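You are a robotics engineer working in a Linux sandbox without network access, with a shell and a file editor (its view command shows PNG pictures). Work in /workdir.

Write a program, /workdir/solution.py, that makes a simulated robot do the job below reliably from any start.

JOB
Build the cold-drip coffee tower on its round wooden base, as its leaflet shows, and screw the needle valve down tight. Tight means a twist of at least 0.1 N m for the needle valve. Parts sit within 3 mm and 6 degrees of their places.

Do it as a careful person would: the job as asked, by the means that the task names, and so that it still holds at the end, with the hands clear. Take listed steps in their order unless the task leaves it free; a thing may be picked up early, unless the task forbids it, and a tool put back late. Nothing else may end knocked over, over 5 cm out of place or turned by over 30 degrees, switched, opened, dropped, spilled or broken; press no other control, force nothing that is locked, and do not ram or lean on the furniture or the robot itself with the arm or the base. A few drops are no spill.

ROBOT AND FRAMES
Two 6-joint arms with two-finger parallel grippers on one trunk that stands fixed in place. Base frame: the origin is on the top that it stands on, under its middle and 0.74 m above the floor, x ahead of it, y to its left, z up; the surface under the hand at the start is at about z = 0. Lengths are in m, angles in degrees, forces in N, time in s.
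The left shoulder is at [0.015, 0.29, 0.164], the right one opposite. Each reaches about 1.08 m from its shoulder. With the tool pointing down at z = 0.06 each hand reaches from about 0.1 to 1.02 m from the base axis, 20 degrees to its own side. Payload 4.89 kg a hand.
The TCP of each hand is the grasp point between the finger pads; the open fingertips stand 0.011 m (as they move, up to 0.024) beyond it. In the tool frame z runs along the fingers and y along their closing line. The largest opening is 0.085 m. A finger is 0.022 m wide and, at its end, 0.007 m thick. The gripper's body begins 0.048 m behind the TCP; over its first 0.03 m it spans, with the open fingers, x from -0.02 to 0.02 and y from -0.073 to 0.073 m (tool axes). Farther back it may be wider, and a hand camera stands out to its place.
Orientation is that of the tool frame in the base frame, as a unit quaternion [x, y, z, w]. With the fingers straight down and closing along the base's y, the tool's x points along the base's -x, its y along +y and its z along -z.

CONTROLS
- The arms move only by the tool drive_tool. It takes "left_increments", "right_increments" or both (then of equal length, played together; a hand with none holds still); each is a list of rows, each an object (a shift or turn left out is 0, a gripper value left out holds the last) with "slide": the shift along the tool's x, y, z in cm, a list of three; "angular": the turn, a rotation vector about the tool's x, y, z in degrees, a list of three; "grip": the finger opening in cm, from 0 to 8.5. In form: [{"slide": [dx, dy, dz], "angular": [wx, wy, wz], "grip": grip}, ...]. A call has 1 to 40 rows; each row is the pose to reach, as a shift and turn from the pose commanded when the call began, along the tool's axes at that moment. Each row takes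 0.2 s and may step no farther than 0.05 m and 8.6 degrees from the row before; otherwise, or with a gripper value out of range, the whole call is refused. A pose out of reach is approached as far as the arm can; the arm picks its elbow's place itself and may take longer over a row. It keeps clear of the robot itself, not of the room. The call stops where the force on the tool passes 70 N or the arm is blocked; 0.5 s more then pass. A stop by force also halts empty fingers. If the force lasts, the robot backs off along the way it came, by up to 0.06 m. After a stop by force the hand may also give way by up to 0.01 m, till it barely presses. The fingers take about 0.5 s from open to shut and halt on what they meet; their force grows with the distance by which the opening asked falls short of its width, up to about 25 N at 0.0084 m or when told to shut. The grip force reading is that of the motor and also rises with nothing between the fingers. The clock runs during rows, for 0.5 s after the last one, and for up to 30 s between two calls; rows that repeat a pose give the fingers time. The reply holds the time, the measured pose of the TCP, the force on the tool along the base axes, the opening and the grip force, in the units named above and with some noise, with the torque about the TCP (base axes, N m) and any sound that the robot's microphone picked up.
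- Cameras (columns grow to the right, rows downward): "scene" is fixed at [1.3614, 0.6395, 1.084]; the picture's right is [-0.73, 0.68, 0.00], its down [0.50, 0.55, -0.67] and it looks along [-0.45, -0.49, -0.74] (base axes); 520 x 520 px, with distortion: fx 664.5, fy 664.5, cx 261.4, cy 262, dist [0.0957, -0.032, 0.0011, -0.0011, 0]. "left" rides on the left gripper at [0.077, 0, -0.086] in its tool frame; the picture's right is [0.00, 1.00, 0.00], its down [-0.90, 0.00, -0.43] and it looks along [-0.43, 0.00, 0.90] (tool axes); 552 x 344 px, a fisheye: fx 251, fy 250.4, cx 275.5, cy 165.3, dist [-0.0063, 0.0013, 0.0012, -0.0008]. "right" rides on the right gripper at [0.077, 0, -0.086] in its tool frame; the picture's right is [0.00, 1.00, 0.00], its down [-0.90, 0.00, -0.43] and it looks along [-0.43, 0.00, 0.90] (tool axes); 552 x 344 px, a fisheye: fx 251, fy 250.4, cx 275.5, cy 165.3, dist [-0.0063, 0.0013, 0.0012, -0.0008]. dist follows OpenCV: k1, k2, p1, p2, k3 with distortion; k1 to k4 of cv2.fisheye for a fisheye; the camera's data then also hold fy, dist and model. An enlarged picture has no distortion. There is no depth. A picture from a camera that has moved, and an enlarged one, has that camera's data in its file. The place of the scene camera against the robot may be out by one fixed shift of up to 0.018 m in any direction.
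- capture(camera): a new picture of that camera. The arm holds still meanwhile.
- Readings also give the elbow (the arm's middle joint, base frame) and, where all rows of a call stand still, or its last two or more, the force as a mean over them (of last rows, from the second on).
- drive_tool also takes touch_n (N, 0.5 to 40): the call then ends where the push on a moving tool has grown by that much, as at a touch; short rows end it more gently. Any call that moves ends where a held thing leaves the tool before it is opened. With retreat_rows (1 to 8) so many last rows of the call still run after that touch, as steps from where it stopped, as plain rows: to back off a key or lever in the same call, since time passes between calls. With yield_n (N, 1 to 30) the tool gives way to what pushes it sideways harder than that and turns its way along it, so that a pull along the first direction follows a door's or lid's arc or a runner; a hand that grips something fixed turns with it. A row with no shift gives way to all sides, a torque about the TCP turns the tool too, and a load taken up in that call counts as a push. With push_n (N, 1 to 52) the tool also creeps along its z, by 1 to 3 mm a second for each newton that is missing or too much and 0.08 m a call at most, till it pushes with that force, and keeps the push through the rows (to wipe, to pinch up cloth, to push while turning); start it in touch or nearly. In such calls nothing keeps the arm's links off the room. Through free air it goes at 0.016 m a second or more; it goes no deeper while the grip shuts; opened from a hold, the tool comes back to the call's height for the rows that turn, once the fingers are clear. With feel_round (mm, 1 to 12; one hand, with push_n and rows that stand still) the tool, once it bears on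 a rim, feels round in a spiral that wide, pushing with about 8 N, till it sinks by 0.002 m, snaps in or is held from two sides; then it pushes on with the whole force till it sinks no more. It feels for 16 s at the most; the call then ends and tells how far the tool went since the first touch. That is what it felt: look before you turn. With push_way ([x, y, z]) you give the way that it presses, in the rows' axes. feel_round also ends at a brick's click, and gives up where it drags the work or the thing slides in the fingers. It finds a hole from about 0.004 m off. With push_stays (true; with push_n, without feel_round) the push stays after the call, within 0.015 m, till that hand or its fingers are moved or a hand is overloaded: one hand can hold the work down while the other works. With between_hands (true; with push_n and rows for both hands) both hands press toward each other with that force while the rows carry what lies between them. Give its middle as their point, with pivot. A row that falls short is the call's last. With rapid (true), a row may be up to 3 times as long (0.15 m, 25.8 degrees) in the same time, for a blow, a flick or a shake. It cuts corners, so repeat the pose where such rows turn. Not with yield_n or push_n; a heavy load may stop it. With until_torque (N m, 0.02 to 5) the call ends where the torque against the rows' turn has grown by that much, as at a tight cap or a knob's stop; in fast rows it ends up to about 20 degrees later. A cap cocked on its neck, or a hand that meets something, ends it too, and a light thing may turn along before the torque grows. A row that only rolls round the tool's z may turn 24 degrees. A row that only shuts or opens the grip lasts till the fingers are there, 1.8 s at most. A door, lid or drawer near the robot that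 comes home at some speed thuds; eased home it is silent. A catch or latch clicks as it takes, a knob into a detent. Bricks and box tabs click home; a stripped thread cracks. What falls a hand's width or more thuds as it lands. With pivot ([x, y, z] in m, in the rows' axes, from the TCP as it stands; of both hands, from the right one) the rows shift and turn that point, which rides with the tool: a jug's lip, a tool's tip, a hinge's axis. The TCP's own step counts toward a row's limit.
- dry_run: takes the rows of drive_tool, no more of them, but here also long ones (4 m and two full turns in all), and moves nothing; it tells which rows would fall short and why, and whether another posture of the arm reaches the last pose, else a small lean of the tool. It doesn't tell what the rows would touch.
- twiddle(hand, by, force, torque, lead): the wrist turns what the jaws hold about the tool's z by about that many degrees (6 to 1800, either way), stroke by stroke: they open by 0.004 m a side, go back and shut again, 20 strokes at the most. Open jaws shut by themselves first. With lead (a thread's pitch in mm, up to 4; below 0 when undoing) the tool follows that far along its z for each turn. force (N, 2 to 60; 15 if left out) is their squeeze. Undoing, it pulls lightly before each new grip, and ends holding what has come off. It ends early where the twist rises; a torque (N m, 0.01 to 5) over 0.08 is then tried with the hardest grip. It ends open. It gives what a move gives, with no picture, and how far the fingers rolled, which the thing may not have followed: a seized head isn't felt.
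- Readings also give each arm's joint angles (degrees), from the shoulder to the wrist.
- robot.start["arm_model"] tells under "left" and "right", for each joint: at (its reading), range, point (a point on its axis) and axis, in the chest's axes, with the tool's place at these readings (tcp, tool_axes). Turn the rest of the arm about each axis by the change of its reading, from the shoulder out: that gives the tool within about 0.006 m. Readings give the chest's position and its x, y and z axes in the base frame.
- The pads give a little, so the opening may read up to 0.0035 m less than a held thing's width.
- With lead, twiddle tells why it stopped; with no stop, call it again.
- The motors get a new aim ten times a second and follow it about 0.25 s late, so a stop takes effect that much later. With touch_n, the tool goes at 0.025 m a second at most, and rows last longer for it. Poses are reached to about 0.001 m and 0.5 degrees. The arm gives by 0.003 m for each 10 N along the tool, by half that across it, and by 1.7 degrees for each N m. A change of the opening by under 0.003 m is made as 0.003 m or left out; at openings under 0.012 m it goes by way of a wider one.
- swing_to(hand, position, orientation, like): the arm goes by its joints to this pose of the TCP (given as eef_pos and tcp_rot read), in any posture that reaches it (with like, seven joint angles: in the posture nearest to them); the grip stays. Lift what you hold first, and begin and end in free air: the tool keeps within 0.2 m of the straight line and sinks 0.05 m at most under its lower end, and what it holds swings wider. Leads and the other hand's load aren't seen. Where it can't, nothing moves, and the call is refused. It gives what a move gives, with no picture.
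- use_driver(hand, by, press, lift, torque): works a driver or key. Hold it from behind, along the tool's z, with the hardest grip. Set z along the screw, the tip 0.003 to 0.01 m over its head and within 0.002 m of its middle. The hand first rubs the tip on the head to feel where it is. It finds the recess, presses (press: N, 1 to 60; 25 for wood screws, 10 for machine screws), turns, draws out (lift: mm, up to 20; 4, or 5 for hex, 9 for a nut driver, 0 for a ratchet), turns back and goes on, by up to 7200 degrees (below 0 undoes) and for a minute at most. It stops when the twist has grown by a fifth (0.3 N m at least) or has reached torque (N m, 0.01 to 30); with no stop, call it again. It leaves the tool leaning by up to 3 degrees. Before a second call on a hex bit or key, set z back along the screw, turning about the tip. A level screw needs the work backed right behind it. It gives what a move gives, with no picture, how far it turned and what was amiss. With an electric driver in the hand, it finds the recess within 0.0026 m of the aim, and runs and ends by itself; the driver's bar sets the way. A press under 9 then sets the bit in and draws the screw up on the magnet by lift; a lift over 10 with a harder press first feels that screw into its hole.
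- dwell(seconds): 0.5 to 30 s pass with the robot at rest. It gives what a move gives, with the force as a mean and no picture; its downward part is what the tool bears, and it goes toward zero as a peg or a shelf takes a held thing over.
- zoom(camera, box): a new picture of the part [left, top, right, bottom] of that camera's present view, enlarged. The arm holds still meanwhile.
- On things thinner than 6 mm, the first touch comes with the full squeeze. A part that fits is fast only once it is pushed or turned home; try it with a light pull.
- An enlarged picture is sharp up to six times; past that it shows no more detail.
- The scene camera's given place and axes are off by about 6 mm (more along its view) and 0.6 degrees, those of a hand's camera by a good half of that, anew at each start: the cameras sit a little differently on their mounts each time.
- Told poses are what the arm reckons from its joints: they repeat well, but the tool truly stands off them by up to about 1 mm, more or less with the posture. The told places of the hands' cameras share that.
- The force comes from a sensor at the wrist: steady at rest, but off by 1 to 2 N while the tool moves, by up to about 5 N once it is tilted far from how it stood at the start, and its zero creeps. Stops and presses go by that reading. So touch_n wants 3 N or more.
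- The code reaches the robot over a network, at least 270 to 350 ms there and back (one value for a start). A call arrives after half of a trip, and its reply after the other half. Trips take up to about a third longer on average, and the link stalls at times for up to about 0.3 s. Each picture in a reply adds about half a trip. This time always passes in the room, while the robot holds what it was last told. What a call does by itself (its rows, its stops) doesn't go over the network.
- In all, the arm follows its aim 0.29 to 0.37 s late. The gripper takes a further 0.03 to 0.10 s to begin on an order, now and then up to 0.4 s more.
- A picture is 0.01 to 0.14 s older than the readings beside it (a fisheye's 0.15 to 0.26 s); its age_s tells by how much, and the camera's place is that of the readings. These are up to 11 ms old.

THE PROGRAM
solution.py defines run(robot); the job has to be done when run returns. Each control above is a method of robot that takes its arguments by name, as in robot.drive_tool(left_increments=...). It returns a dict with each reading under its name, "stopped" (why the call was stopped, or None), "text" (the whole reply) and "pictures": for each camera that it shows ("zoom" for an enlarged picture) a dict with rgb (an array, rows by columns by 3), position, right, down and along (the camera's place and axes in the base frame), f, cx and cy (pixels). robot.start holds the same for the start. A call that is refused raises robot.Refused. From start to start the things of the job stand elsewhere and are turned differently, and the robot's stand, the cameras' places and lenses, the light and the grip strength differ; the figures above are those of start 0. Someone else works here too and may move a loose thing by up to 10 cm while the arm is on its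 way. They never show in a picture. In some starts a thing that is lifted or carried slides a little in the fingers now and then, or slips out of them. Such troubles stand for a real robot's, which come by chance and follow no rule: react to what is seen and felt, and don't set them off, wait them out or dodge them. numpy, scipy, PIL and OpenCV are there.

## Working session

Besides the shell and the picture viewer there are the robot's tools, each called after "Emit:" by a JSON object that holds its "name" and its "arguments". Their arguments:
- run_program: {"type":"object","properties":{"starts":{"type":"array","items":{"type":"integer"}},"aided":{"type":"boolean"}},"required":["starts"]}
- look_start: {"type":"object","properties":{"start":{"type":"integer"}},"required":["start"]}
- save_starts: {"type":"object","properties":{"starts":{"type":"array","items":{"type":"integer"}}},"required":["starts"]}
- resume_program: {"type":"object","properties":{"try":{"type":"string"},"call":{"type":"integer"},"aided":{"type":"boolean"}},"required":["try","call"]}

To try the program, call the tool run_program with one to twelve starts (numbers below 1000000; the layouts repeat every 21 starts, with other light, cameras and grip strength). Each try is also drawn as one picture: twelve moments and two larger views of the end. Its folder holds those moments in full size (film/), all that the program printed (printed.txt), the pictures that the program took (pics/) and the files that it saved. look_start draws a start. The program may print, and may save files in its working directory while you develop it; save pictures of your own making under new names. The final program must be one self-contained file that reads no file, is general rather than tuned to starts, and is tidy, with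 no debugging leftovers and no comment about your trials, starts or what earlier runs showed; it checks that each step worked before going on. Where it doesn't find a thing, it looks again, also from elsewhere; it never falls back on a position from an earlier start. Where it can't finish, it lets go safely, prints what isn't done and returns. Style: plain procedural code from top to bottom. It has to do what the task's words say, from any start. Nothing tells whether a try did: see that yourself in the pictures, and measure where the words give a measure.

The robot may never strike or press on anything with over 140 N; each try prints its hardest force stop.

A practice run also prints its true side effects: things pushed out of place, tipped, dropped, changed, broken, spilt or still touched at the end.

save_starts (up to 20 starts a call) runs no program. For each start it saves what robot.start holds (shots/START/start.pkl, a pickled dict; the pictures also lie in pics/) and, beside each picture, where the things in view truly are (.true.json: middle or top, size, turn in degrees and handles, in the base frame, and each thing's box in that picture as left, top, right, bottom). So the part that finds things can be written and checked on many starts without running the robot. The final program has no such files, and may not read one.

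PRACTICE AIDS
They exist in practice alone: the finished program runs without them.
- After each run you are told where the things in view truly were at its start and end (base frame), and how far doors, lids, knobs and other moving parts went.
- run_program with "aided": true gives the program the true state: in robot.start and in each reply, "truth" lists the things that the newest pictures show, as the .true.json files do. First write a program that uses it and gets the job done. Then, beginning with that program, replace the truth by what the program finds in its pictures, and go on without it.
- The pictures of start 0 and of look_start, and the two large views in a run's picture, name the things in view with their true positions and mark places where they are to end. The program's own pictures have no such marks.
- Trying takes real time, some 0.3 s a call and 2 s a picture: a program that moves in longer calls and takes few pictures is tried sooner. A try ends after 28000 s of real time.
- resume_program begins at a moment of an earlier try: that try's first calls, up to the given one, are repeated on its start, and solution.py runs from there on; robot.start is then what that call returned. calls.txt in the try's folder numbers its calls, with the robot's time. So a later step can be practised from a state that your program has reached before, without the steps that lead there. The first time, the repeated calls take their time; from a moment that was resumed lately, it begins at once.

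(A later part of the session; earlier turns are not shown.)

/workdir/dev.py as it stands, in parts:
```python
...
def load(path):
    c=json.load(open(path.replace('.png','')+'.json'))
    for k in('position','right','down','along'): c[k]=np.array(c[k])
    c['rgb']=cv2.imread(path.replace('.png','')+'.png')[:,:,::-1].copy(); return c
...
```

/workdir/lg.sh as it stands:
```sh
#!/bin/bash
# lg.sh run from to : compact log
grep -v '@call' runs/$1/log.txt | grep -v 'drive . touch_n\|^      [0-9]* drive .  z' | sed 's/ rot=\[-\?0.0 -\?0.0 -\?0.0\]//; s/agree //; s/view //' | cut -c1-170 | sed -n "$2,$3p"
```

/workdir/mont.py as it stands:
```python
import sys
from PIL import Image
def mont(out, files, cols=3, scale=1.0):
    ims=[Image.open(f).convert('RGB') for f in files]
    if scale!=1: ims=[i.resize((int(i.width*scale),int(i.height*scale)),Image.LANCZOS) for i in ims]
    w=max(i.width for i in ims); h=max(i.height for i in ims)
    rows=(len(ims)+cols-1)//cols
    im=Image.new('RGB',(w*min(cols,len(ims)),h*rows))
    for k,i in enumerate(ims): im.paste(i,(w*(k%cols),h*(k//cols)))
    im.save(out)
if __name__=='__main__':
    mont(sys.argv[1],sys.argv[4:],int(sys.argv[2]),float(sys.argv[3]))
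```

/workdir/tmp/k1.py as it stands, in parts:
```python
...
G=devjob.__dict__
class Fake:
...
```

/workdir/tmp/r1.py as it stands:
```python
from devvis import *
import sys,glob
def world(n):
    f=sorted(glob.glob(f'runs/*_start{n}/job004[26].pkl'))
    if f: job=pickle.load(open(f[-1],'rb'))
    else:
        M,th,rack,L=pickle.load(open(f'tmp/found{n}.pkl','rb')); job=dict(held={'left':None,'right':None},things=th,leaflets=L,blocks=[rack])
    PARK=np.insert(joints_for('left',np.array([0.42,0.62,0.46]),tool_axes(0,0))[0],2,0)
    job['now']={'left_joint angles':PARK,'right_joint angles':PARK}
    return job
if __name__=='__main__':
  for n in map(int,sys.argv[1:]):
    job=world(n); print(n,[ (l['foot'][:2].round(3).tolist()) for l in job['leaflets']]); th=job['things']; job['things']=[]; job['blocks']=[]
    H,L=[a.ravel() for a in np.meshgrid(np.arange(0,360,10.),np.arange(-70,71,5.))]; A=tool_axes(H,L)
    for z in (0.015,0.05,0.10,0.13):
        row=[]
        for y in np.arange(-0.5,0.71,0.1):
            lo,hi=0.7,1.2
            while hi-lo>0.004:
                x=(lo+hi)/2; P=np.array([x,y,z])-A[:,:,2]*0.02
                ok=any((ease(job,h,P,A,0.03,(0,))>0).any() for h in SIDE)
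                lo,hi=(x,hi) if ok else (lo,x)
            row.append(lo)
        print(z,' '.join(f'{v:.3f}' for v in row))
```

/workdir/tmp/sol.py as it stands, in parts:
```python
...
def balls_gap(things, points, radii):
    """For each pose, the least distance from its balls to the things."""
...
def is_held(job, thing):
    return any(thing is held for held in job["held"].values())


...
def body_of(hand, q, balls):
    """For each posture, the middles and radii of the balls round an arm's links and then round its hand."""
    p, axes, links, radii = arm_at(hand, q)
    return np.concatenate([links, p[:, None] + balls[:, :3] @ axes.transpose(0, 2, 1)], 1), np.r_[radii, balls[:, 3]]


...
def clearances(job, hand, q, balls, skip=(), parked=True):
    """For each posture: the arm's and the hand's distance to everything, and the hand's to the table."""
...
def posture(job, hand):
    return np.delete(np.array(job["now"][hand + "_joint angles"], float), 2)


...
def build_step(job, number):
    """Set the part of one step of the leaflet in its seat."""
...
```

```bash
cd /workdir; ./lg.sh 034_start15 1 260 | grep -v 'hold needle' | head -130
```

```text
  survey [] 5
plan surveyed
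plan learnt
plan relocate finial 0.4517 [770.0 -300.0 0.0] [0.0 0.0 1.0]
plan take finial merit=0.151 hand=right number=72 turn=340 opening=0.032 lean=-5 shallow=1
  001 look finial 0.77 1.00 d=[0.7 2.3 -1.9] at [825.6 -21.5 -1.9]
  002 hold finial 0.65 0.80 d=[1.3 1.6 -2.1] rot=[-1.0 -1.1 0.0] at [771.9 -299.2 32.2]
  short [-0.1 0.3 3.7] 0.004
  TRUTH @65 finial now at [768 -302 13]
  003 done finial 0.76 1.00 d=[-0.4 -0.1 -1.9] rot=[-0.5 -0.2 -0.0] at [769.6 -300.1 -1.9]
plan relocate finial 0.819 [820.0 670.0 0.0] [0.0 0.0 1.0]
plan take finial merit=0.273 hand=left number=19 turn=140 opening=0.032 lean=-25 shallow=0
  004 look finial 0.73 1.00 d=[-0.1 -0.7 -0.8] at [952.2 85.4 -0.8]
  005 hold finial 0.69 0.89 d=[-0.2 -0.2 -0.9] rot=[-0.2 -1.0 -0.2] at [820.9 670.6 33.3]
  short [-0.1 0.3 4.4] 0.004
  TRUTH @80 finial now at [820 670 13]
  006 done finial 0.78 1.00 d=[-0.3 0.2 -1.0] rot=[-0.5 -0.8 0.0] at [819.7 670.2 -1.0]
plan take needle merit=0.372 hand=left number=19 turn=30 opening=0.036 lean=-25 shallow=0
  007 look needle 0.61 1.00 d=[6.2 3.1 -2.0] rot=[1.8 -4.0 0.0] at [785.2 101.7 3.8]
  TROUBLE the needle has moved
plan take needle merit=0.372 hand=left number=19 turn=20 opening=0.036 lean=-25 shallow=0
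  008 look needle 0.68 1.00 d=[4.6 1.7 -1.7] rot=[1.1 -3.1 0.0] at [789.8 103.4 4.1]
plan pull vessel left [0.2] [130.0] [-12.0] [-69.3 40.0]
plan pull vessel left [-0.6] [160.0] [-12.0] [-14.2 53.1]
  short [0.2 0.1 14.5] 0
  short [-0.0 -0.8 14.3] 0
  short [1.8 0.2 14.6] 0
  short [-1.1 -0.0 14.7] 0
  short [-0.0 1.3 14.6] 0
  short [0.0 -1.4 14.9] 0
  TROUBLE the needle does not go home
  short [0.3 0.2 14.6] 0
  short [0.1 0.0 14.4] 0
  short [1.6 -0.2 14.6] 0
  short [-1.3 0.6 14.6] 0
  short [0.4 1.8 14.5] 0
  short [-0.1 -2.1 14.6] 0
  TROUBLE the needle does not go home
  short [-0.1 -0.2 14.8] 0
  short [0.6 -0.1 14.7] 0
  short [1.6 0.2 14.8] 0
  short [-1.7 -0.4 14.4] 0
  short [0.4 1.0 14.6] 0
  short [-0.5 -1.4 14.6] 0
  TROUBLE the needle does not go home
  short [0.3 0.1 14.8] 0
  short [0.1 -0.9 14.6] 0
  short [1.7 0.1 14.7] 0
  short [-1.5 0.1 14.6] 0
  short [-0.2 0.9 14.5] 0
  short [-0.7 -1.8 14.6] 0
  TROUBLE the needle does not go home
  short [-0.5 -0.4 14.5] 0
  short [0.1 0.2 14.6] 0
  short [1.3 0.1 14.6] 0
  short [-1.7 -0.3 14.9] 0
  short [-0.3 1.1 14.5] 0
  short [-0.5 -1.4 14.8] 0
  TROUBLE the needle does not go home
  short [0.7 -0.0 14.8] 0
  short [0.1 -0.3 14.6] 0
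  short [1.1 -0.3 14.7] 0
  short [-1.7 -0.9 14.6] 0
  short [0.7 0.9 14.7] 0
  short [0.1 -1.6 14.8] 0
  TROUBLE the needle does not go home
  short [-0.2 -0.0 14.5] 0
  short [0.2 -0.1 14.4] 0
  short [1.6 -0.1 14.3] 0
  short [-1.5 -0.1 14.8] 0
  short [0.2 1.4 14.6] 0
  short [0.0 -1.4 14.4] 0
  TROUBLE the needle does not go home
Traceback (most recent call last):
  File "/workdir/src/k_act.py", line 236, in set_down
    bring_home(job, hand, seat)
    ~~~~~~~~~~^^^^^^^^^^^^^^^^^
  File "/workdir/src/k_act.py", line 213, in bring_home
    raise Trouble(f"the {seat['kind']} does not go home")
devjob.Trouble: the needle does not go home
```

```bash
cd /workdir; ./py mont.py tmp/m.png 3 1.0 runs/034_start15/ov007.jpg runs/034_start15/ov008.jpg runs/034_start15/ov009.jpg runs/034_start15/ov012.jpg runs/034_start16/ov037.jpg runs/034_start16/ov048.jpg; grep -n 'hold needle' runs/034_start15/log.txt | head -5; cat tmp/f1.py; cat devvis.py
```

```text
43:  009 hold needle agree 0.64 view 0.92 d=[6.3 -3.6 0.5] rot=[-2.1 -4.8 0.8] at [985.6 35.4 90.1]
46:  010 hold needle agree 0.69 view 0.94 d=[0.0 -0.5 0.1] rot=[0.0 -0.1 0.0] at [790.8 101.6 40.2]
51:  011 hold needle agree 0.69 view 0.95 d=[0.3 -0.4 0.2] rot=[-0.1 -0.1 0.0] at [789.1 103.6 39.7]
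56:  012 hold needle agree 0.67 view 0.94 d=[-0.4 -0.2 0.0] rot=[-0.0 0.1 -0.0] at [789.3 103.4 40.2]
61:  013 hold needle agree 0.69 view 0.96 d=[0.2 0.2 -0.2] rot=[0.0 0.0 -0.0] at [789.2 104.3 39.4]
from devvis import *
import sys
d=pickle.load(open(sys.argv[1],'rb')); p=thaw(d['picture'])
mont([overlay(p,[],label=False),overlay(p,[d['fit']],d['others'],label=False)],2)
from devjob import *
def mont(ims,cols,out='/workdir/tmp/m.png',s=1.0):
    ims=[cv2.resize(i,None,fx=s,fy=s,interpolation=cv2.INTER_AREA) if s!=1 else i for i in ims]
    H=max(i.shape[0] for i in ims); W=max(i.shape[1] for i in ims); cols=min(cols,len(ims))
    rows=-(-len(ims)//cols); M=np.zeros((rows*H,cols*W,3),np.uint8)
    for k,i in enumerate(ims): M[k//cols*H:k//cols*H+i.shape[0],k%cols*W:k%cols*W+i.shape[1]]=i
    cv2.imwrite(out,M[:,:,::-1])
def dataset(n,run='009',tags=('survey','calib')):
    P=pickle.load(open(f'/workdir/runs/{run}_start{n}/pics.pkl','rb')); out=[]
    for c in P:
        if c['tag'] not in tags: continue
        h=c['camera']; hand=h if h in SIDE else None
        p=develop(c,hand,tcp(c,h) if hand else None,c['now'][h+'_grip_width'] if hand else None); p['tag']=c['tag']; p['raw']=c['rgb']; out.append(p)
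    return out,truth_things(pickle.load(open(f'/workdir/runs/{run}_start{n}/truth.pkl','rb')))
def overlay(p,things,others=(),k=1,crop=None,label=True):
    im=np.ascontiguousarray(p.get('raw',p['rgb']).astype(np.uint8)); im=cv2.resize(im,None,fx=k,fy=k,interpolation=cv2.INTER_CUBIC) if k!=1 else im.copy()
    for t in things:
        own,uv,n,_=seen_edges(p,t,[o for o in others if np.linalg.norm(o['foot']-t['foot'])>0.008])
        if not len(uv): continue
        s,_=edge_strengths(p,uv,n,1)
        for (u,v),g in zip((uv+0.5)*k-0.5,s.max(1)): cv2.circle(im,(int(u*16),int(v*16)),14,(0,255,0) if g>0.4 else (255,0,255),-1,cv2.LINE_AA,4)
        if label: cv2.putText(im,f"{t['kind'][:4]} {t.get('agree',0):.2f}",tuple(((uv.min(0))*k).astype(int)+[0,0]),0,0.5,(255,0,0),1,cv2.LINE_AA)
    if crop is not None:
        u,v=(pixels(p,crop[0])*k).astype(int); r=int(crop[1]); im=np.pad(im,((r,r),(r,r),(0,0)))[max(v,0):max(v,0)+2*r,max(u,0):max(u,0)+2*r]
    return im
def thaw(p):
    p['slopes']=[np.int16(cv2.Sobel(np.float32(p['rgb']),-1,*w)*8) for w in((1,0),(0,1))]; p['rgb']=np.uint8(p['rgb']); return p
def data2(n,run='010'):
    P=[thaw(p) for p in pickle.load(open(f'/workdir/runs/{run}_start{n}/pics.pkl','rb'))]; TR=pickle.load(open(f'/workdir/runs/{run}_start{n}/truth.pkl','rb'))
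    return P,truth_things(TR)
```

View /workdir/tmp/m.png

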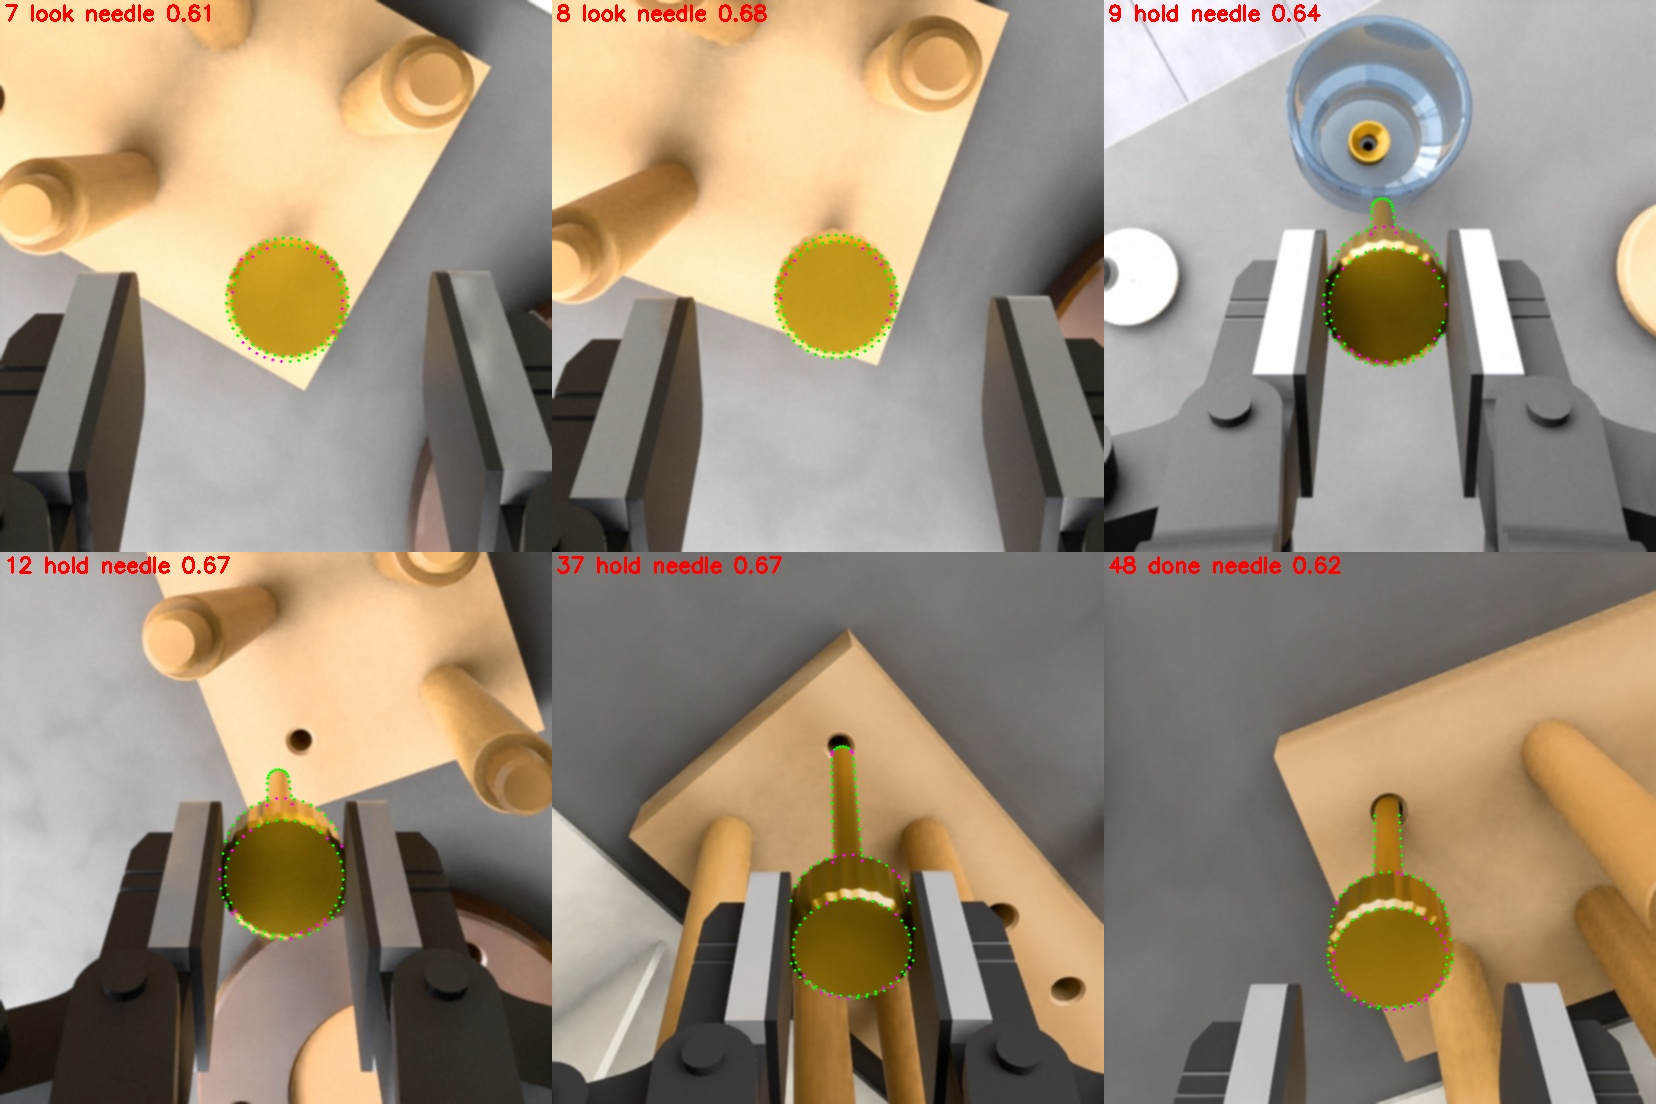

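```bash
cd /workdir; ./lg.sh 034_start8 1 900 | grep -v 'hold needle\|  short \[.* -\?[01]\.[0-9]\] 0$' | grep 'plan\|TROUBLE\|TRUTH\|search\|short\|drive' | cut -c1-110 | awk '{k=$0; if(k!=p) print; p=k}' | head -210
```

```text
plan surveyed
plan learnt
plan relocate lid 0.6357 [860.0 640.0 0.0] [0.0 0.0 1.0]
plan take lid merit=0.933 hand=left number=20 turn=80 opening=0.0726 lean=-20 shallow=0
plan relocate vessel 0.8213 [840.0 20.0 0.0] [0.0 0.0 1.0]
plan take vessel merit=0.495 hand=left number=17 turn=160 opening=0.073 lean=-35 shallow=0
  short [0.2 0.7 -2.0] 0
plan take needle merit=0.725 hand=right number=21 turn=70 opening=0.036 lean=-15 shallow=0
plan pull finial right [0.6] [190.0] [-24.0] [-19.3 -5.2]
  TRUTH @94 finial now at [984 -115 9]
  search finial 2 [980.6 -118.5 0.0] [0.0 0.0 1.0]
plan pull finial right [0.9] [190.0] [-24.0] [-19.3 -5.2]
  search finial 2 [980.5 -118.9 0.0] [0.0 0.0 1.0]
plan pull finial right [0.9] [190.0] [-24.0] [-19.3 -5.2]
  search finial 2 [980.2 -118.9 0.0] [0.0 0.0 1.0]
plan pull finial right [0.9] [190.0] [-24.0] [-19.3 -5.2]
  search finial 2 [980.4 -118.9 0.0] [0.0 0.0 1.0]
plan pull finial right [0.9] [190.0] [-24.0] [-19.3 -5.2]
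  search finial 2 [980.3 -119.0 0.0] [0.0 0.0 1.0]
plan pull finial right [0.9] [190.0] [-24.0] [-19.3 -5.2]
  search finial 2 [980.6 -118.8 0.0] [0.0 0.0 1.0]
plan pull finial right [0.9] [190.0] [-24.0] [-19.3 -5.2]
  search finial 2 [980.4 -118.8 0.0] [0.0 0.0 1.0]
plan pull finial right [0.9] [190.0] [-24.0] [-19.3 -5.2]
  search finial 2 [980.3 -118.7 0.0] [0.0 0.0 1.0]
plan pull finial right [0.9] [190.0] [-24.0] [-19.3 -5.2]
  search finial 2 [980.3 -118.9 0.0] [0.0 0.0 1.0]
plan pull finial right [0.9] [190.0] [-24.0] [-19.3 -5.2]
  search finial 2 [980.3 -118.9 0.0] [0.0 0.0 1.0]
plan pull finial right [0.9] [190.0] [-24.0] [-19.3 -5.2]
  search finial 2 [980.3 -118.7 0.0] [0.0 0.0 1.0]
plan pull finial right [0.9] [190.0] [-24.0] [-19.3 -5.2]
  search finial 2 [980.4 -118.6 0.0] [0.0 0.0 1.0]
plan pull finial right [0.9] [190.0] [-24.0] [-19.3 -5.2]
  search finial 2 [980.3 -118.5 0.0] [0.0 0.0 1.0]
plan pull finial right [0.9] [190.0] [-24.0] [-19.3 -5.2]
  search finial 2 [980.5 -118.6 0.0] [0.0 0.0 1.0]
plan take needle merit=0.876 hand=right number=23 turn=40 opening=0.036 lean=-5 shallow=0
plan pull finial right [0.9] [200.0] [-24.0] [-17.3 -10.0]
  search finial 2 [980.5 -118.9 0.0] [0.0 0.0 1.0]
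plan pull finial right [0.9] [200.0] [-24.0] [-17.3 -10.0]
  search finial 2 [980.5 -118.8 0.0] [0.0 0.0 1.0]
plan pull finial right [0.9] [200.0] [-24.0] [-17.3 -10.0]
  search finial 2 [980.6 -118.7 0.0] [0.0 0.0 1.0]
plan pull finial right [0.9] [200.0] [-24.0] [-17.3 -10.0]
  search finial 2 [980.4 -118.8 0.0] [0.0 0.0 1.0]
plan pull finial right [0.9] [200.0] [-24.0] [-17.3 -10.0]
  search finial 2 [980.5 -118.9 0.0] [0.0 0.0 1.0]
plan pull finial right [0.9] [200.0] [-24.0] [-17.3 -10.0]
  search finial 2 [980.7 -118.9 0.0] [0.0 0.0 1.0]
plan pull finial right [0.9] [200.0] [-24.0] [-17.3 -10.0]
  search finial 2 [980.4 -118.7 0.0] [0.0 0.0 1.0]
plan pull finial right [0.9] [200.0] [-24.0] [-17.3 -10.0]
  search finial 2 [980.4 -118.7 0.0] [0.0 0.0 1.0]
plan pull finial right [0.9] [200.0] [-24.0] [-17.3 -10.0]
  search finial 2 [980.4 -118.8 0.0] [0.0 0.0 1.0]
plan pull finial right [0.9] [200.0] [-24.0] [-17.3 -10.0]
  search finial 2 [980.0 -118.7 0.0] [0.0 0.0 1.0]
plan pull finial right [0.9] [200.0] [-24.0] [-17.3 -10.0]
  search finial 2 [980.5 -118.9 0.0] [0.0 0.0 1.0]
plan pull finial right [0.9] [200.0] [-24.0] [-17.3 -10.0]
  search finial 2 [980.4 -118.8 0.0] [0.0 0.0 1.0]
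plan pull finial right [0.9] [200.0] [-24.0] [-17.3 -10.0]
  search finial 2 [980.2 -119.0 0.0] [0.0 0.0 1.0]
plan pull finial right [0.9] [200.0] [-24.0] [-17.3 -10.0]
  search finial 2 [980.6 -118.9 0.0] [0.0 0.0 1.0]
plan relocate sieve 0.8708 [770.0 -340.0 0.0] [0.0 0.0 1.0]
plan take sieve merit=0.852 hand=right number=18 turn=260 opening=0.026 lean=-30 shallow=0
plan take needle merit=0.876 hand=right number=23 turn=140 opening=0.036 lean=-5 shallow=0
plan pull finial right [0.9] [30.0] [24.0] [-17.3 -10.0]
  search finial 2 [980.4 -119.1 0.0] [0.0 0.0 1.0]
plan pull finial right [0.9] [30.0] [24.0] [-17.3 -10.0]
  search finial 2 [980.5 -118.9 0.0] [0.0 0.0 1.0]
plan pull finial right [0.9] [30.0] [24.0] [-17.3 -10.0]
  search finial 2 [980.2 -118.8 0.0] [0.0 0.0 1.0]
plan pull finial right [0.9] [30.0] [24.0] [-17.3 -10.0]
  search finial 2 [980.5 -119.0 0.0] [0.0 0.0 1.0]
plan pull finial right [0.9] [30.0] [24.0] [-17.3 -10.0]
  search finial 2 [980.4 -118.8 0.0] [0.0 0.0 1.0]
plan pull finial right [0.9] [30.0] [24.0] [-17.3 -10.0]
  search finial 2 [980.3 -118.9 0.0] [0.0 0.0 1.0]
plan pull finial right [0.9] [30.0] [24.0] [-17.3 -10.0]
  search finial 2 [980.4 -118.9 0.0] [0.0 0.0 1.0]
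plan pull finial right [0.9] [30.0] [24.0] [-17.3 -10.0]
  search finial 2 [980.5 -118.9 0.0] [0.0 0.0 1.0]
plan pull finial right [0.9] [30.0] [24.0] [-17.3 -10.0]
  search finial 2 [980.5 -119.0 0.0] [0.0 0.0 1.0]
plan pull finial right [0.9] [30.0] [24.0] [-17.3 -10.0]
  search finial 2 [980.3 -118.9 0.0] [0.0 0.0 1.0]
plan pull finial right [0.9] [30.0] [24.0] [-17.3 -10.0]
  search finial 2 [980.3 -118.6 0.0] [0.0 0.0 1.0]
plan pull finial right [0.9] [30.0] [24.0] [-17.3 -10.0]
  search finial 2 [980.5 -118.9 0.0] [0.0 0.0 1.0]
plan pull finial right [0.9] [30.0] [24.0] [-17.3 -10.0]
  search finial 2 [980.4 -118.8 0.0] [0.0 0.0 1.0]
plan pull finial right [0.9] [30.0] [24.0] [-17.3 -10.0]
  search finial 2 [980.3 -118.7 0.0] [0.0 0.0 1.0]
plan relocate finial 0.8382 [770.0 -240.0 0.0] [0.0 0.0 1.0]
plan take finial merit=0.996 hand=right number=23 turn=100 opening=0.032 lean=-5 shallow=0
  TRUTH @507 finial now at [768 -239 13]
plan take needle merit=0.876 hand=right number=23 turn=150 opening=0.036 lean=-5 shallow=0
plan pull finial right [0.7] [20.0] [24.0] [-17.3 -10.0]
  search finial 2 [980.1 -119.1 0.0] [0.0 0.0 1.0]
plan pull finial right [0.7] [190.0] [-24.0] [-17.3 -10.0]
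  search finial 2 [980.6 -118.8 0.0] [0.0 0.0 1.0]
plan pull finial right [0.6] [190.0] [-24.0] [-17.3 -10.0]
  search finial 2 [980.5 -119.0 0.0] [0.0 0.0 1.0]
plan pull finial right [0.6] [190.0] [-24.0] [-17.3 -10.0]
  search finial 2 [980.4 -118.8 0.0] [0.0 0.0 1.0]
plan pull finial right [0.7] [190.0] [-24.0] [-17.3 -10.0]
  search finial 2 [980.5 -119.0 0.0] [0.0 0.0 1.0]
plan pull finial right [0.7] [190.0] [-24.0] [-17.3 -10.0]
  search finial 2 [980.4 -119.1 0.0] [0.0 0.0 1.0]
plan pull finial right [0.7] [190.0] [-24.0] [-17.3 -10.0]
  search finial 2 [980.4 -118.8 0.0] [0.0 0.0 1.0]
plan pull finial right [0.7] [190.0] [-24.0] [-17.3 -10.0]
  search finial 2 [980.3 -118.9 0.0] [0.0 0.0 1.0]
plan pull finial right [0.7] [190.0] [-24.0] [-17.3 -10.0]
  search finial 2 [980.3 -118.7 0.0] [0.0 0.0 1.0]
plan pull finial right [0.7] [190.0] [-24.0] [-17.3 -10.0]
  search finial 2 [980.5 -119.1 0.0] [0.0 0.0 1.0]
plan pull finial right [0.7] [190.0] [-24.0] [-17.3 -10.0]
  search finial 2 [980.4 -119.0 0.0] [0.0 0.0 1.0]
plan pull finial right [0.7] [190.0] [-24.0] [-17.3 -10.0]
  search finial 2 [980.2 -119.1 0.0] [0.0 0.0 1.0]
plan pull finial right [0.7] [190.0] [-24.0] [-17.3 -10.0]
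  search finial 2 [980.1 -118.6 0.0] [0.0 0.0 1.0]
plan pull finial right [0.7] [190.0] [-24.0] [-17.3 -10.0]
  search finial 2 [980.4 -119.3 0.0] [0.0 0.0 1.0]
plan staged
plan take carafe merit=0.996 hand=left number=23 turn=0 opening=0.06 lean=-5 shallow=0
  TRUTH @649 carafe now at [858 176 52]
plan take funnel merit=0.975 hand=left number=22 turn=130 opening=0.068 lean=-10 shallow=0
  TRUTH @664 funnel now at [858 175 90]
plan take post merit=0.996 hand=left number=23 turn=60 opening=0.029 lean=-5 shallow=0
  TRUTH @679 post now at [913 177 68]
plan take post merit=0.996 hand=left number=23 turn=230 opening=0.029 lean=-5 shallow=0
  TRUTH @694 post now at [833 128 68]
plan take post merit=0.996 hand=left number=23 turn=230 opening=0.029 lean=-5 shallow=0
  short [-0.2 0.1 8.0] 0
  short [-0.1 0.3 8.0] 0
  short [1.6 0.1 9.0] 0
  TRUTH @736 post now at [830 223 68]
plan take ring merit=0.996 hand=left number=23 turn=20 opening=0.0615 lean=-5 shallow=0
  TRUTH @757 ring now at [859 176 125]
plan take chamber merit=0.996 hand=left number=23 turn=0 opening=0.069 lean=-5 shallow=0
  TRUTH @772 chamber now at [859 176 140]
plan take filter merit=0.766 hand=left number=23 turn=20 opening=0.027 lean=-5 shallow=0
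  short [0.3 -0.4 6.7] 0.007
  TRUTH @787 filter now at [859 175 138]
plan take sieve merit=0.871 hand=right number=17 turn=300 opening=0.026 lean=-35 shallow=0
plan take post merit=0.954 hand=left number=21 turn=330 opening=0.029 lean=-15 shallow=0
  TRUTH @819 post now at [914 177 183]
plan take post merit=0.996 hand=left number=23 turn=300 opening=0.029 lean=-5 shallow=0
  TRUTH @834 post now at [833 128 183]
plan take post merit=0.996 hand=left number=23 turn=0 opening=0.029 lean=-5 shallow=0
  TRUTH @849 post now at [830 223 183]
plan take ring merit=0.954 hand=left number=21 turn=230 opening=0.0615 lean=-15 shallow=0
  TRUTH @870 ring now at [859 176 240]
plan relocate finial 0.8773 [705.0 -40.0 22.5] [0.0 0.0 1.0]
plan take finial merit=0.954 hand=right number=21 turn=0 opening=0.032 lean=-15 shallow=0
  TRUTH @885 finial now at [704 -37 35]
plan take finial merit=0.877 hand=left number=20 turn=0 opening=0.032 lean=-20 shallow=0
  short [0.3 0.2 3.7] 0.004
  TRUTH @901 finial now at [914 178 254]
plan take finial merit=0.838 hand=right number=18 turn=10 opening=0.032 lean=-30 shallow=0
  short [0.2 -0.8 4.3] 0.004
  TRUTH @917 finial now at [834 128 254]
plan take needle merit=0.897 hand=right number=21 turn=20 opening=0.036 lean=-15 shallow=0
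plan pull finial right [0.9] [190.0] [-12.0] [-17.3 -10.0]
  search finial 2 [980.6 -119.0 0.0] [0.0 0.0 1.0]
plan pull finial right [0.9] [190.0] [-12.0] [-17.3 -10.0]
  search finial 2 [980.1 -118.7 0.0] [0.0 0.0 1.0]
plan pull finial right [0.9] [190.0] [-12.0] [-17.3 -10.0]
  search finial 2 [980.7 -118.9 0.0] [0.0 0.0 1.0]
plan pull finial right [0.9] [190.0] [-12.0] [-17.3 -10.0]
  search finial 2 [980.5 -118.7 0.0] [0.0 0.0 1.0]
plan pull finial right [0.9] [190.0] [-12.0] [-17.3 -10.0]
  search finial 2 [980.3 -118.9 0.0] [0.0 0.0 1.0]
plan pull finial right [0.9] [190.0] [-12.0] [-17.3 -10.0]
  search finial 2 [980.1 -118.8 0.0] [0.0 0.0 1.0]
plan pull finial right [0.9] [190.0] [-12.0] [-17.3 -10.0]
  search finial 2 [980.3 -118.7 0.0] [0.0 0.0 1.0]
plan pull finial right [0.9] [190.0] [-12.0] [-17.3 -10.0]
  search finial 2 [980.3 -119.1 0.0] [0.0 0.0 1.0]
plan pull finial right [0.9] [190.0] [-12.0] [-17.3 -10.0]
  search finial 2 [980.2 -119.1 0.0] [0.0 0.0 1.0]
plan pull finial right [0.9] [190.0] [-12.0] [-17.3 -10.0]
  search finial 2 [980.4 -119.0 0.0] [0.0 0.0 1.0]
plan pull finial right [0.9] [190.0] [-12.0] [-17.3 -10.0]
  search finial 2 [980.3 -119.1 0.0] [0.0 0.0 1.0]
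plan pull finial right [0.9] [190.0] [-12.0] [-17.3 -10.0]
  search finial 2 [980.3 -118.8 0.0] [0.0 0.0 1.0]
plan pull finial right [0.9] [190.0] [-12.0] [-17.3 -10.0]
  search finial 2 [980.7 -118.9 0.0] [0.0 0.0 1.0]
plan pull finial right [0.9] [190.0] [-12.0] [-17.3 -10.0]
  search finial 2 [980.5 -118.9 0.0] [0.0 0.0 1.0]
  TROUBLE the finial is out of reach
plan take needle merit=0.897 hand=right number=21 turn=50 opening=0.036 lean=-15 shallow=0
plan pull finial right [0.9] [170.0] [-12.0] [-17.3 -10.0]
  search finial 2 [980.4 -118.8 0.0] [0.0 0.0 1.0]
plan pull finial right [0.9] [170.0] [-12.0] [-17.3 -10.0]
  search finial 2 [980.1 -118.9 0.0] [0.0 0.0 1.0]
plan pull finial right [0.9] [170.0] [-12.0] [-17.3 -10.0]
  search finial 2 [980.4 -118.9 0.0] [0.0 0.0 1.0]
plan pull finial right [0.9] [170.0] [-12.0] [-17.3 -10.0]
  search finial 2 [980.6 -118.9 0.0] [0.0 0.0 1.0]
plan pull finial right [0.9] [190.0] [-24.0] [-17.3 -10.0]
  search finial 2 [980.4 -118.8 0.0] [0.0 0.0 1.0]
plan pull finial right [0.9] [170.0] [-12.0] [-17.3 -10.0]
```

```bash
cd /workdir; cat > tmp/st.py <<'EOF'
import re,glob,collections,numpy as np,sys
D=collections.defaultdict(list)
for f in glob.glob('runs/0[2-9]*/log.txt'):
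    for l in open(f):
        m=re.match(r'  \d+ (\w+) (\w+) agree ([\d.]+) view ([\d.]+)',l)
        if m: D[m[2],m[1]].append(float(m[3]))
for k in sorted(D): v=np.array(D[k]); print(k,len(v),np.percentile(v,[0,5,25,50,100]).round(2))
EOF
./py tmp/st.py; grep -n -B3 -A8 'turn=130 opening=0.029' runs/034_start16/log.txt | cut -c1-200 | head -30
```

```text
('base', 'cal') 30 [0.54 0.55 0.57 0.59 0.62]
('base', 'seat') 39 [0.47 0.5  0.55 0.57 0.63]
('carafe', 'done') 7 [0.6  0.6  0.62 0.65 0.75]
('carafe', 'hold') 7 [0.6  0.6  0.61 0.63 0.7 ]
('carafe', 'look') 8 [0.55 0.57 0.6  0.61 0.66]
('carafe', 'seat') 5 [0.65 0.66 0.71 0.75 0.77]
('chamber', 'done') 4 [0.57 0.58 0.6  0.62 0.63]
('chamber', 'hold') 4 [0.55 0.55 0.56 0.58 0.61]
('chamber', 'look') 5 [0.03 0.14 0.57 0.6  0.64]
('chamber', 'seat') 11 [0.   0.   0.5  0.54 0.65]
('filter', 'done') 8 [0.69 0.69 0.69 0.72 0.78]
('filter', 'hold') 9 [0.59 0.59 0.6  0.62 0.68]
('filter', 'look') 12 [0.03 0.37 0.66 0.7  0.79]
('finial', 'done') 13 [0.74 0.75 0.77 0.78 0.82]
('finial', 'hold') 13 [0.65 0.65 0.66 0.68 0.71]
('finial', 'look') 161 [0.01 0.31 0.34 0.35 0.81]
('funnel', 'done') 5 [0.71 0.72 0.74 0.78 0.8 ]
('funnel', 'hold') 5 [0.66 0.67 0.7  0.71 0.73]
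('funnel', 'look') 21 [0.05 0.07 0.18 0.79 0.83]
('lid', 'done') 4 [0.73 0.73 0.73 0.74 0.77]
('lid', 'hold') 4 [0.71 0.71 0.72 0.74 0.76]
('lid', 'look') 26 [0.05 0.06 0.68 0.7  0.76]
('lid', 'seat') 2 [0.74 0.74 0.74 0.74 0.74]
('lid', 'see') 12 [0.68 0.69 0.71 0.72 0.82]
('needle', 'done') 16 [0.56 0.6  0.63 0.65 0.69]
('needle', 'hold') 222 [0.57 0.59 0.64 0.67 0.77]
('needle', 'look') 19 [0.57 0.58 0.59 0.63 0.68]
('needle', 'see') 14 [0.63 0.64 0.67 0.69 0.79]
('needle', 'top') 1 [0.72 0.72 0.72 0.72 0.72]
('post', 'done') 35 [0.5  0.59 0.64 0.68 0.73]
('post', 'hold') 57 [0.51 0.55 0.58 0.63 0.75]
('post', 'look') 36 [0.52 0.54 0.57 0.6  0.66]
('post', 'seat') 57 [0.   0.   0.   0.58 0.87]
('ring', 'done') 9 [0.56 0.58 0.64 0.65 0.72]
('ring', 'hold') 10 [0.54 0.56 0.6  0.62 0.73]
('ring', 'look') 9 [0.55 0.56 0.6  0.6  0.68]
('ring', 'seat') 25 [0.59 0.6  0.64 0.65 0.7 ]
('sieve', 'done') 4 [0.52 0.53 0.58 0.6  0.65]
('sieve', 'hold') 4 [0.62 0.63 0.68 0.72 0.78]
('sieve', 'look') 8 [0.47 0.48 0.53 0.54 0.64]
('vessel', 'done') 5 [0.54 0.55 0.61 0.61 0.68]
('vessel', 'hold') 5 [0.54 0.54 0.56 0.62 0.73]
('vessel', 'look') 5 [0.54 0.54 0.56 0.57 0.67]
('vessel', 'seat') 2 [0.65 0.65 0.67 0.7  0.74]
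('vessel', 'top') 1 [0.44 0.44 0.44 0.44 0.44]
335-  TRUTH @482 post now at [897 93 68]
336-      482 drive l  z=115.7 F=[-0.3 -0.6 -0.2] M=[0.11 -0.05 0.05] w=21.2 g=0 
337-  103 done post agree 0.69 view 1.00 d=[0.8 -0.4 0.3] rot=[-0.0 -0.0 -0.0] at [897.5 93.8 10.8]
338:plan take post merit=0.458 hand=left number=23 turn=130 opening=0.029 lean=-5 shallow=0
339-   @call 484 t 965.0
340-  104 look post agree 0.61 view 0.96 d=[1.5 4.5 0.5] rot=[0.0 0.0 0.0] at [738.3 -164.6 13.5]
341-      488 drive l touch_n z=117.1 F=[0.1 -0.4 0.4] M=[0.10 0.00 0.03] w=29.2 g=0 
342-      489 drive l  z=117.4 F=[-0.4 -0.6 0.5] M=[0.06 -0.03 0.02] w=14.8 g=44 
343-  TROUBLE no clear way for the left hand
344-  105 hold post agree 0.58 view 0.90 d=[0.7 0.6 -0.6] rot=[-0.4 0.0 -0.0] at [738.3 -164.1 66.8]
345-  106 hold post agree 0.55 view 0.90 d=[-0.2 0.3 -0.2] rot=[-0.1 -0.1 -0.0] at [738.0 -165.0 46.5]
346-      496 drive l touch_n z=117.5 F=[-0.5 -0.3 3.3] M=[0.14 0.05 0.02] w=14.8 g=43 
```

```bash
cd /workdir; cat > tmp/k10.py <<'EOF'
from k1 import *
def revive(path):
    job=pickle.load(open(path,'rb')); rb=Fake(); rb.job=job; job['robot']=rb
    for h in SIDE: rb.pose[h]=tcp(job,h); rb.w[h]=job['now'][h+'_grip_width']
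    job['aim']=dict(rb.pose); return job
if __name__=='__main__':
    job=revive('runs/034_start16/job0484.pkl')
    _fr=G['find_route']
    def fr(job,hand,goal,balls):
        r=_fr(job,hand,goal,balls)
        if r is None:
            ends=np.array([posture(job,hand),goal]); print(ends.round(),np.round(clearances(job,hand,ends,balls,parked=False),4))
            for t in job['things']+job['blocks']:
                if not is_held(job,t):
                    b=body_of(hand,ends,balls); g=balls_gap([t],b[0],b[1])
                    if g.min()<0.01: print(t.get('kind'),t['foot'].round(3),g.round(4))
            raise SystemExit
        return r
    G['find_route']=fr
    build_step(job,len(job['built'])-1); print('ok')
EOF
./py tmp/k10.py
```

```text
[[ 32.  62.  22.  89.  88. 162.]
 [ 12.  62.  26.  92.  87. 142.]] [[ 0.045   0.0423]
 [ 0.0171 -0.0038]
 [ 0.068   0.034 ]]
post [0.897 0.094 0.01 ] [ 0.2251 -0.0038]
```

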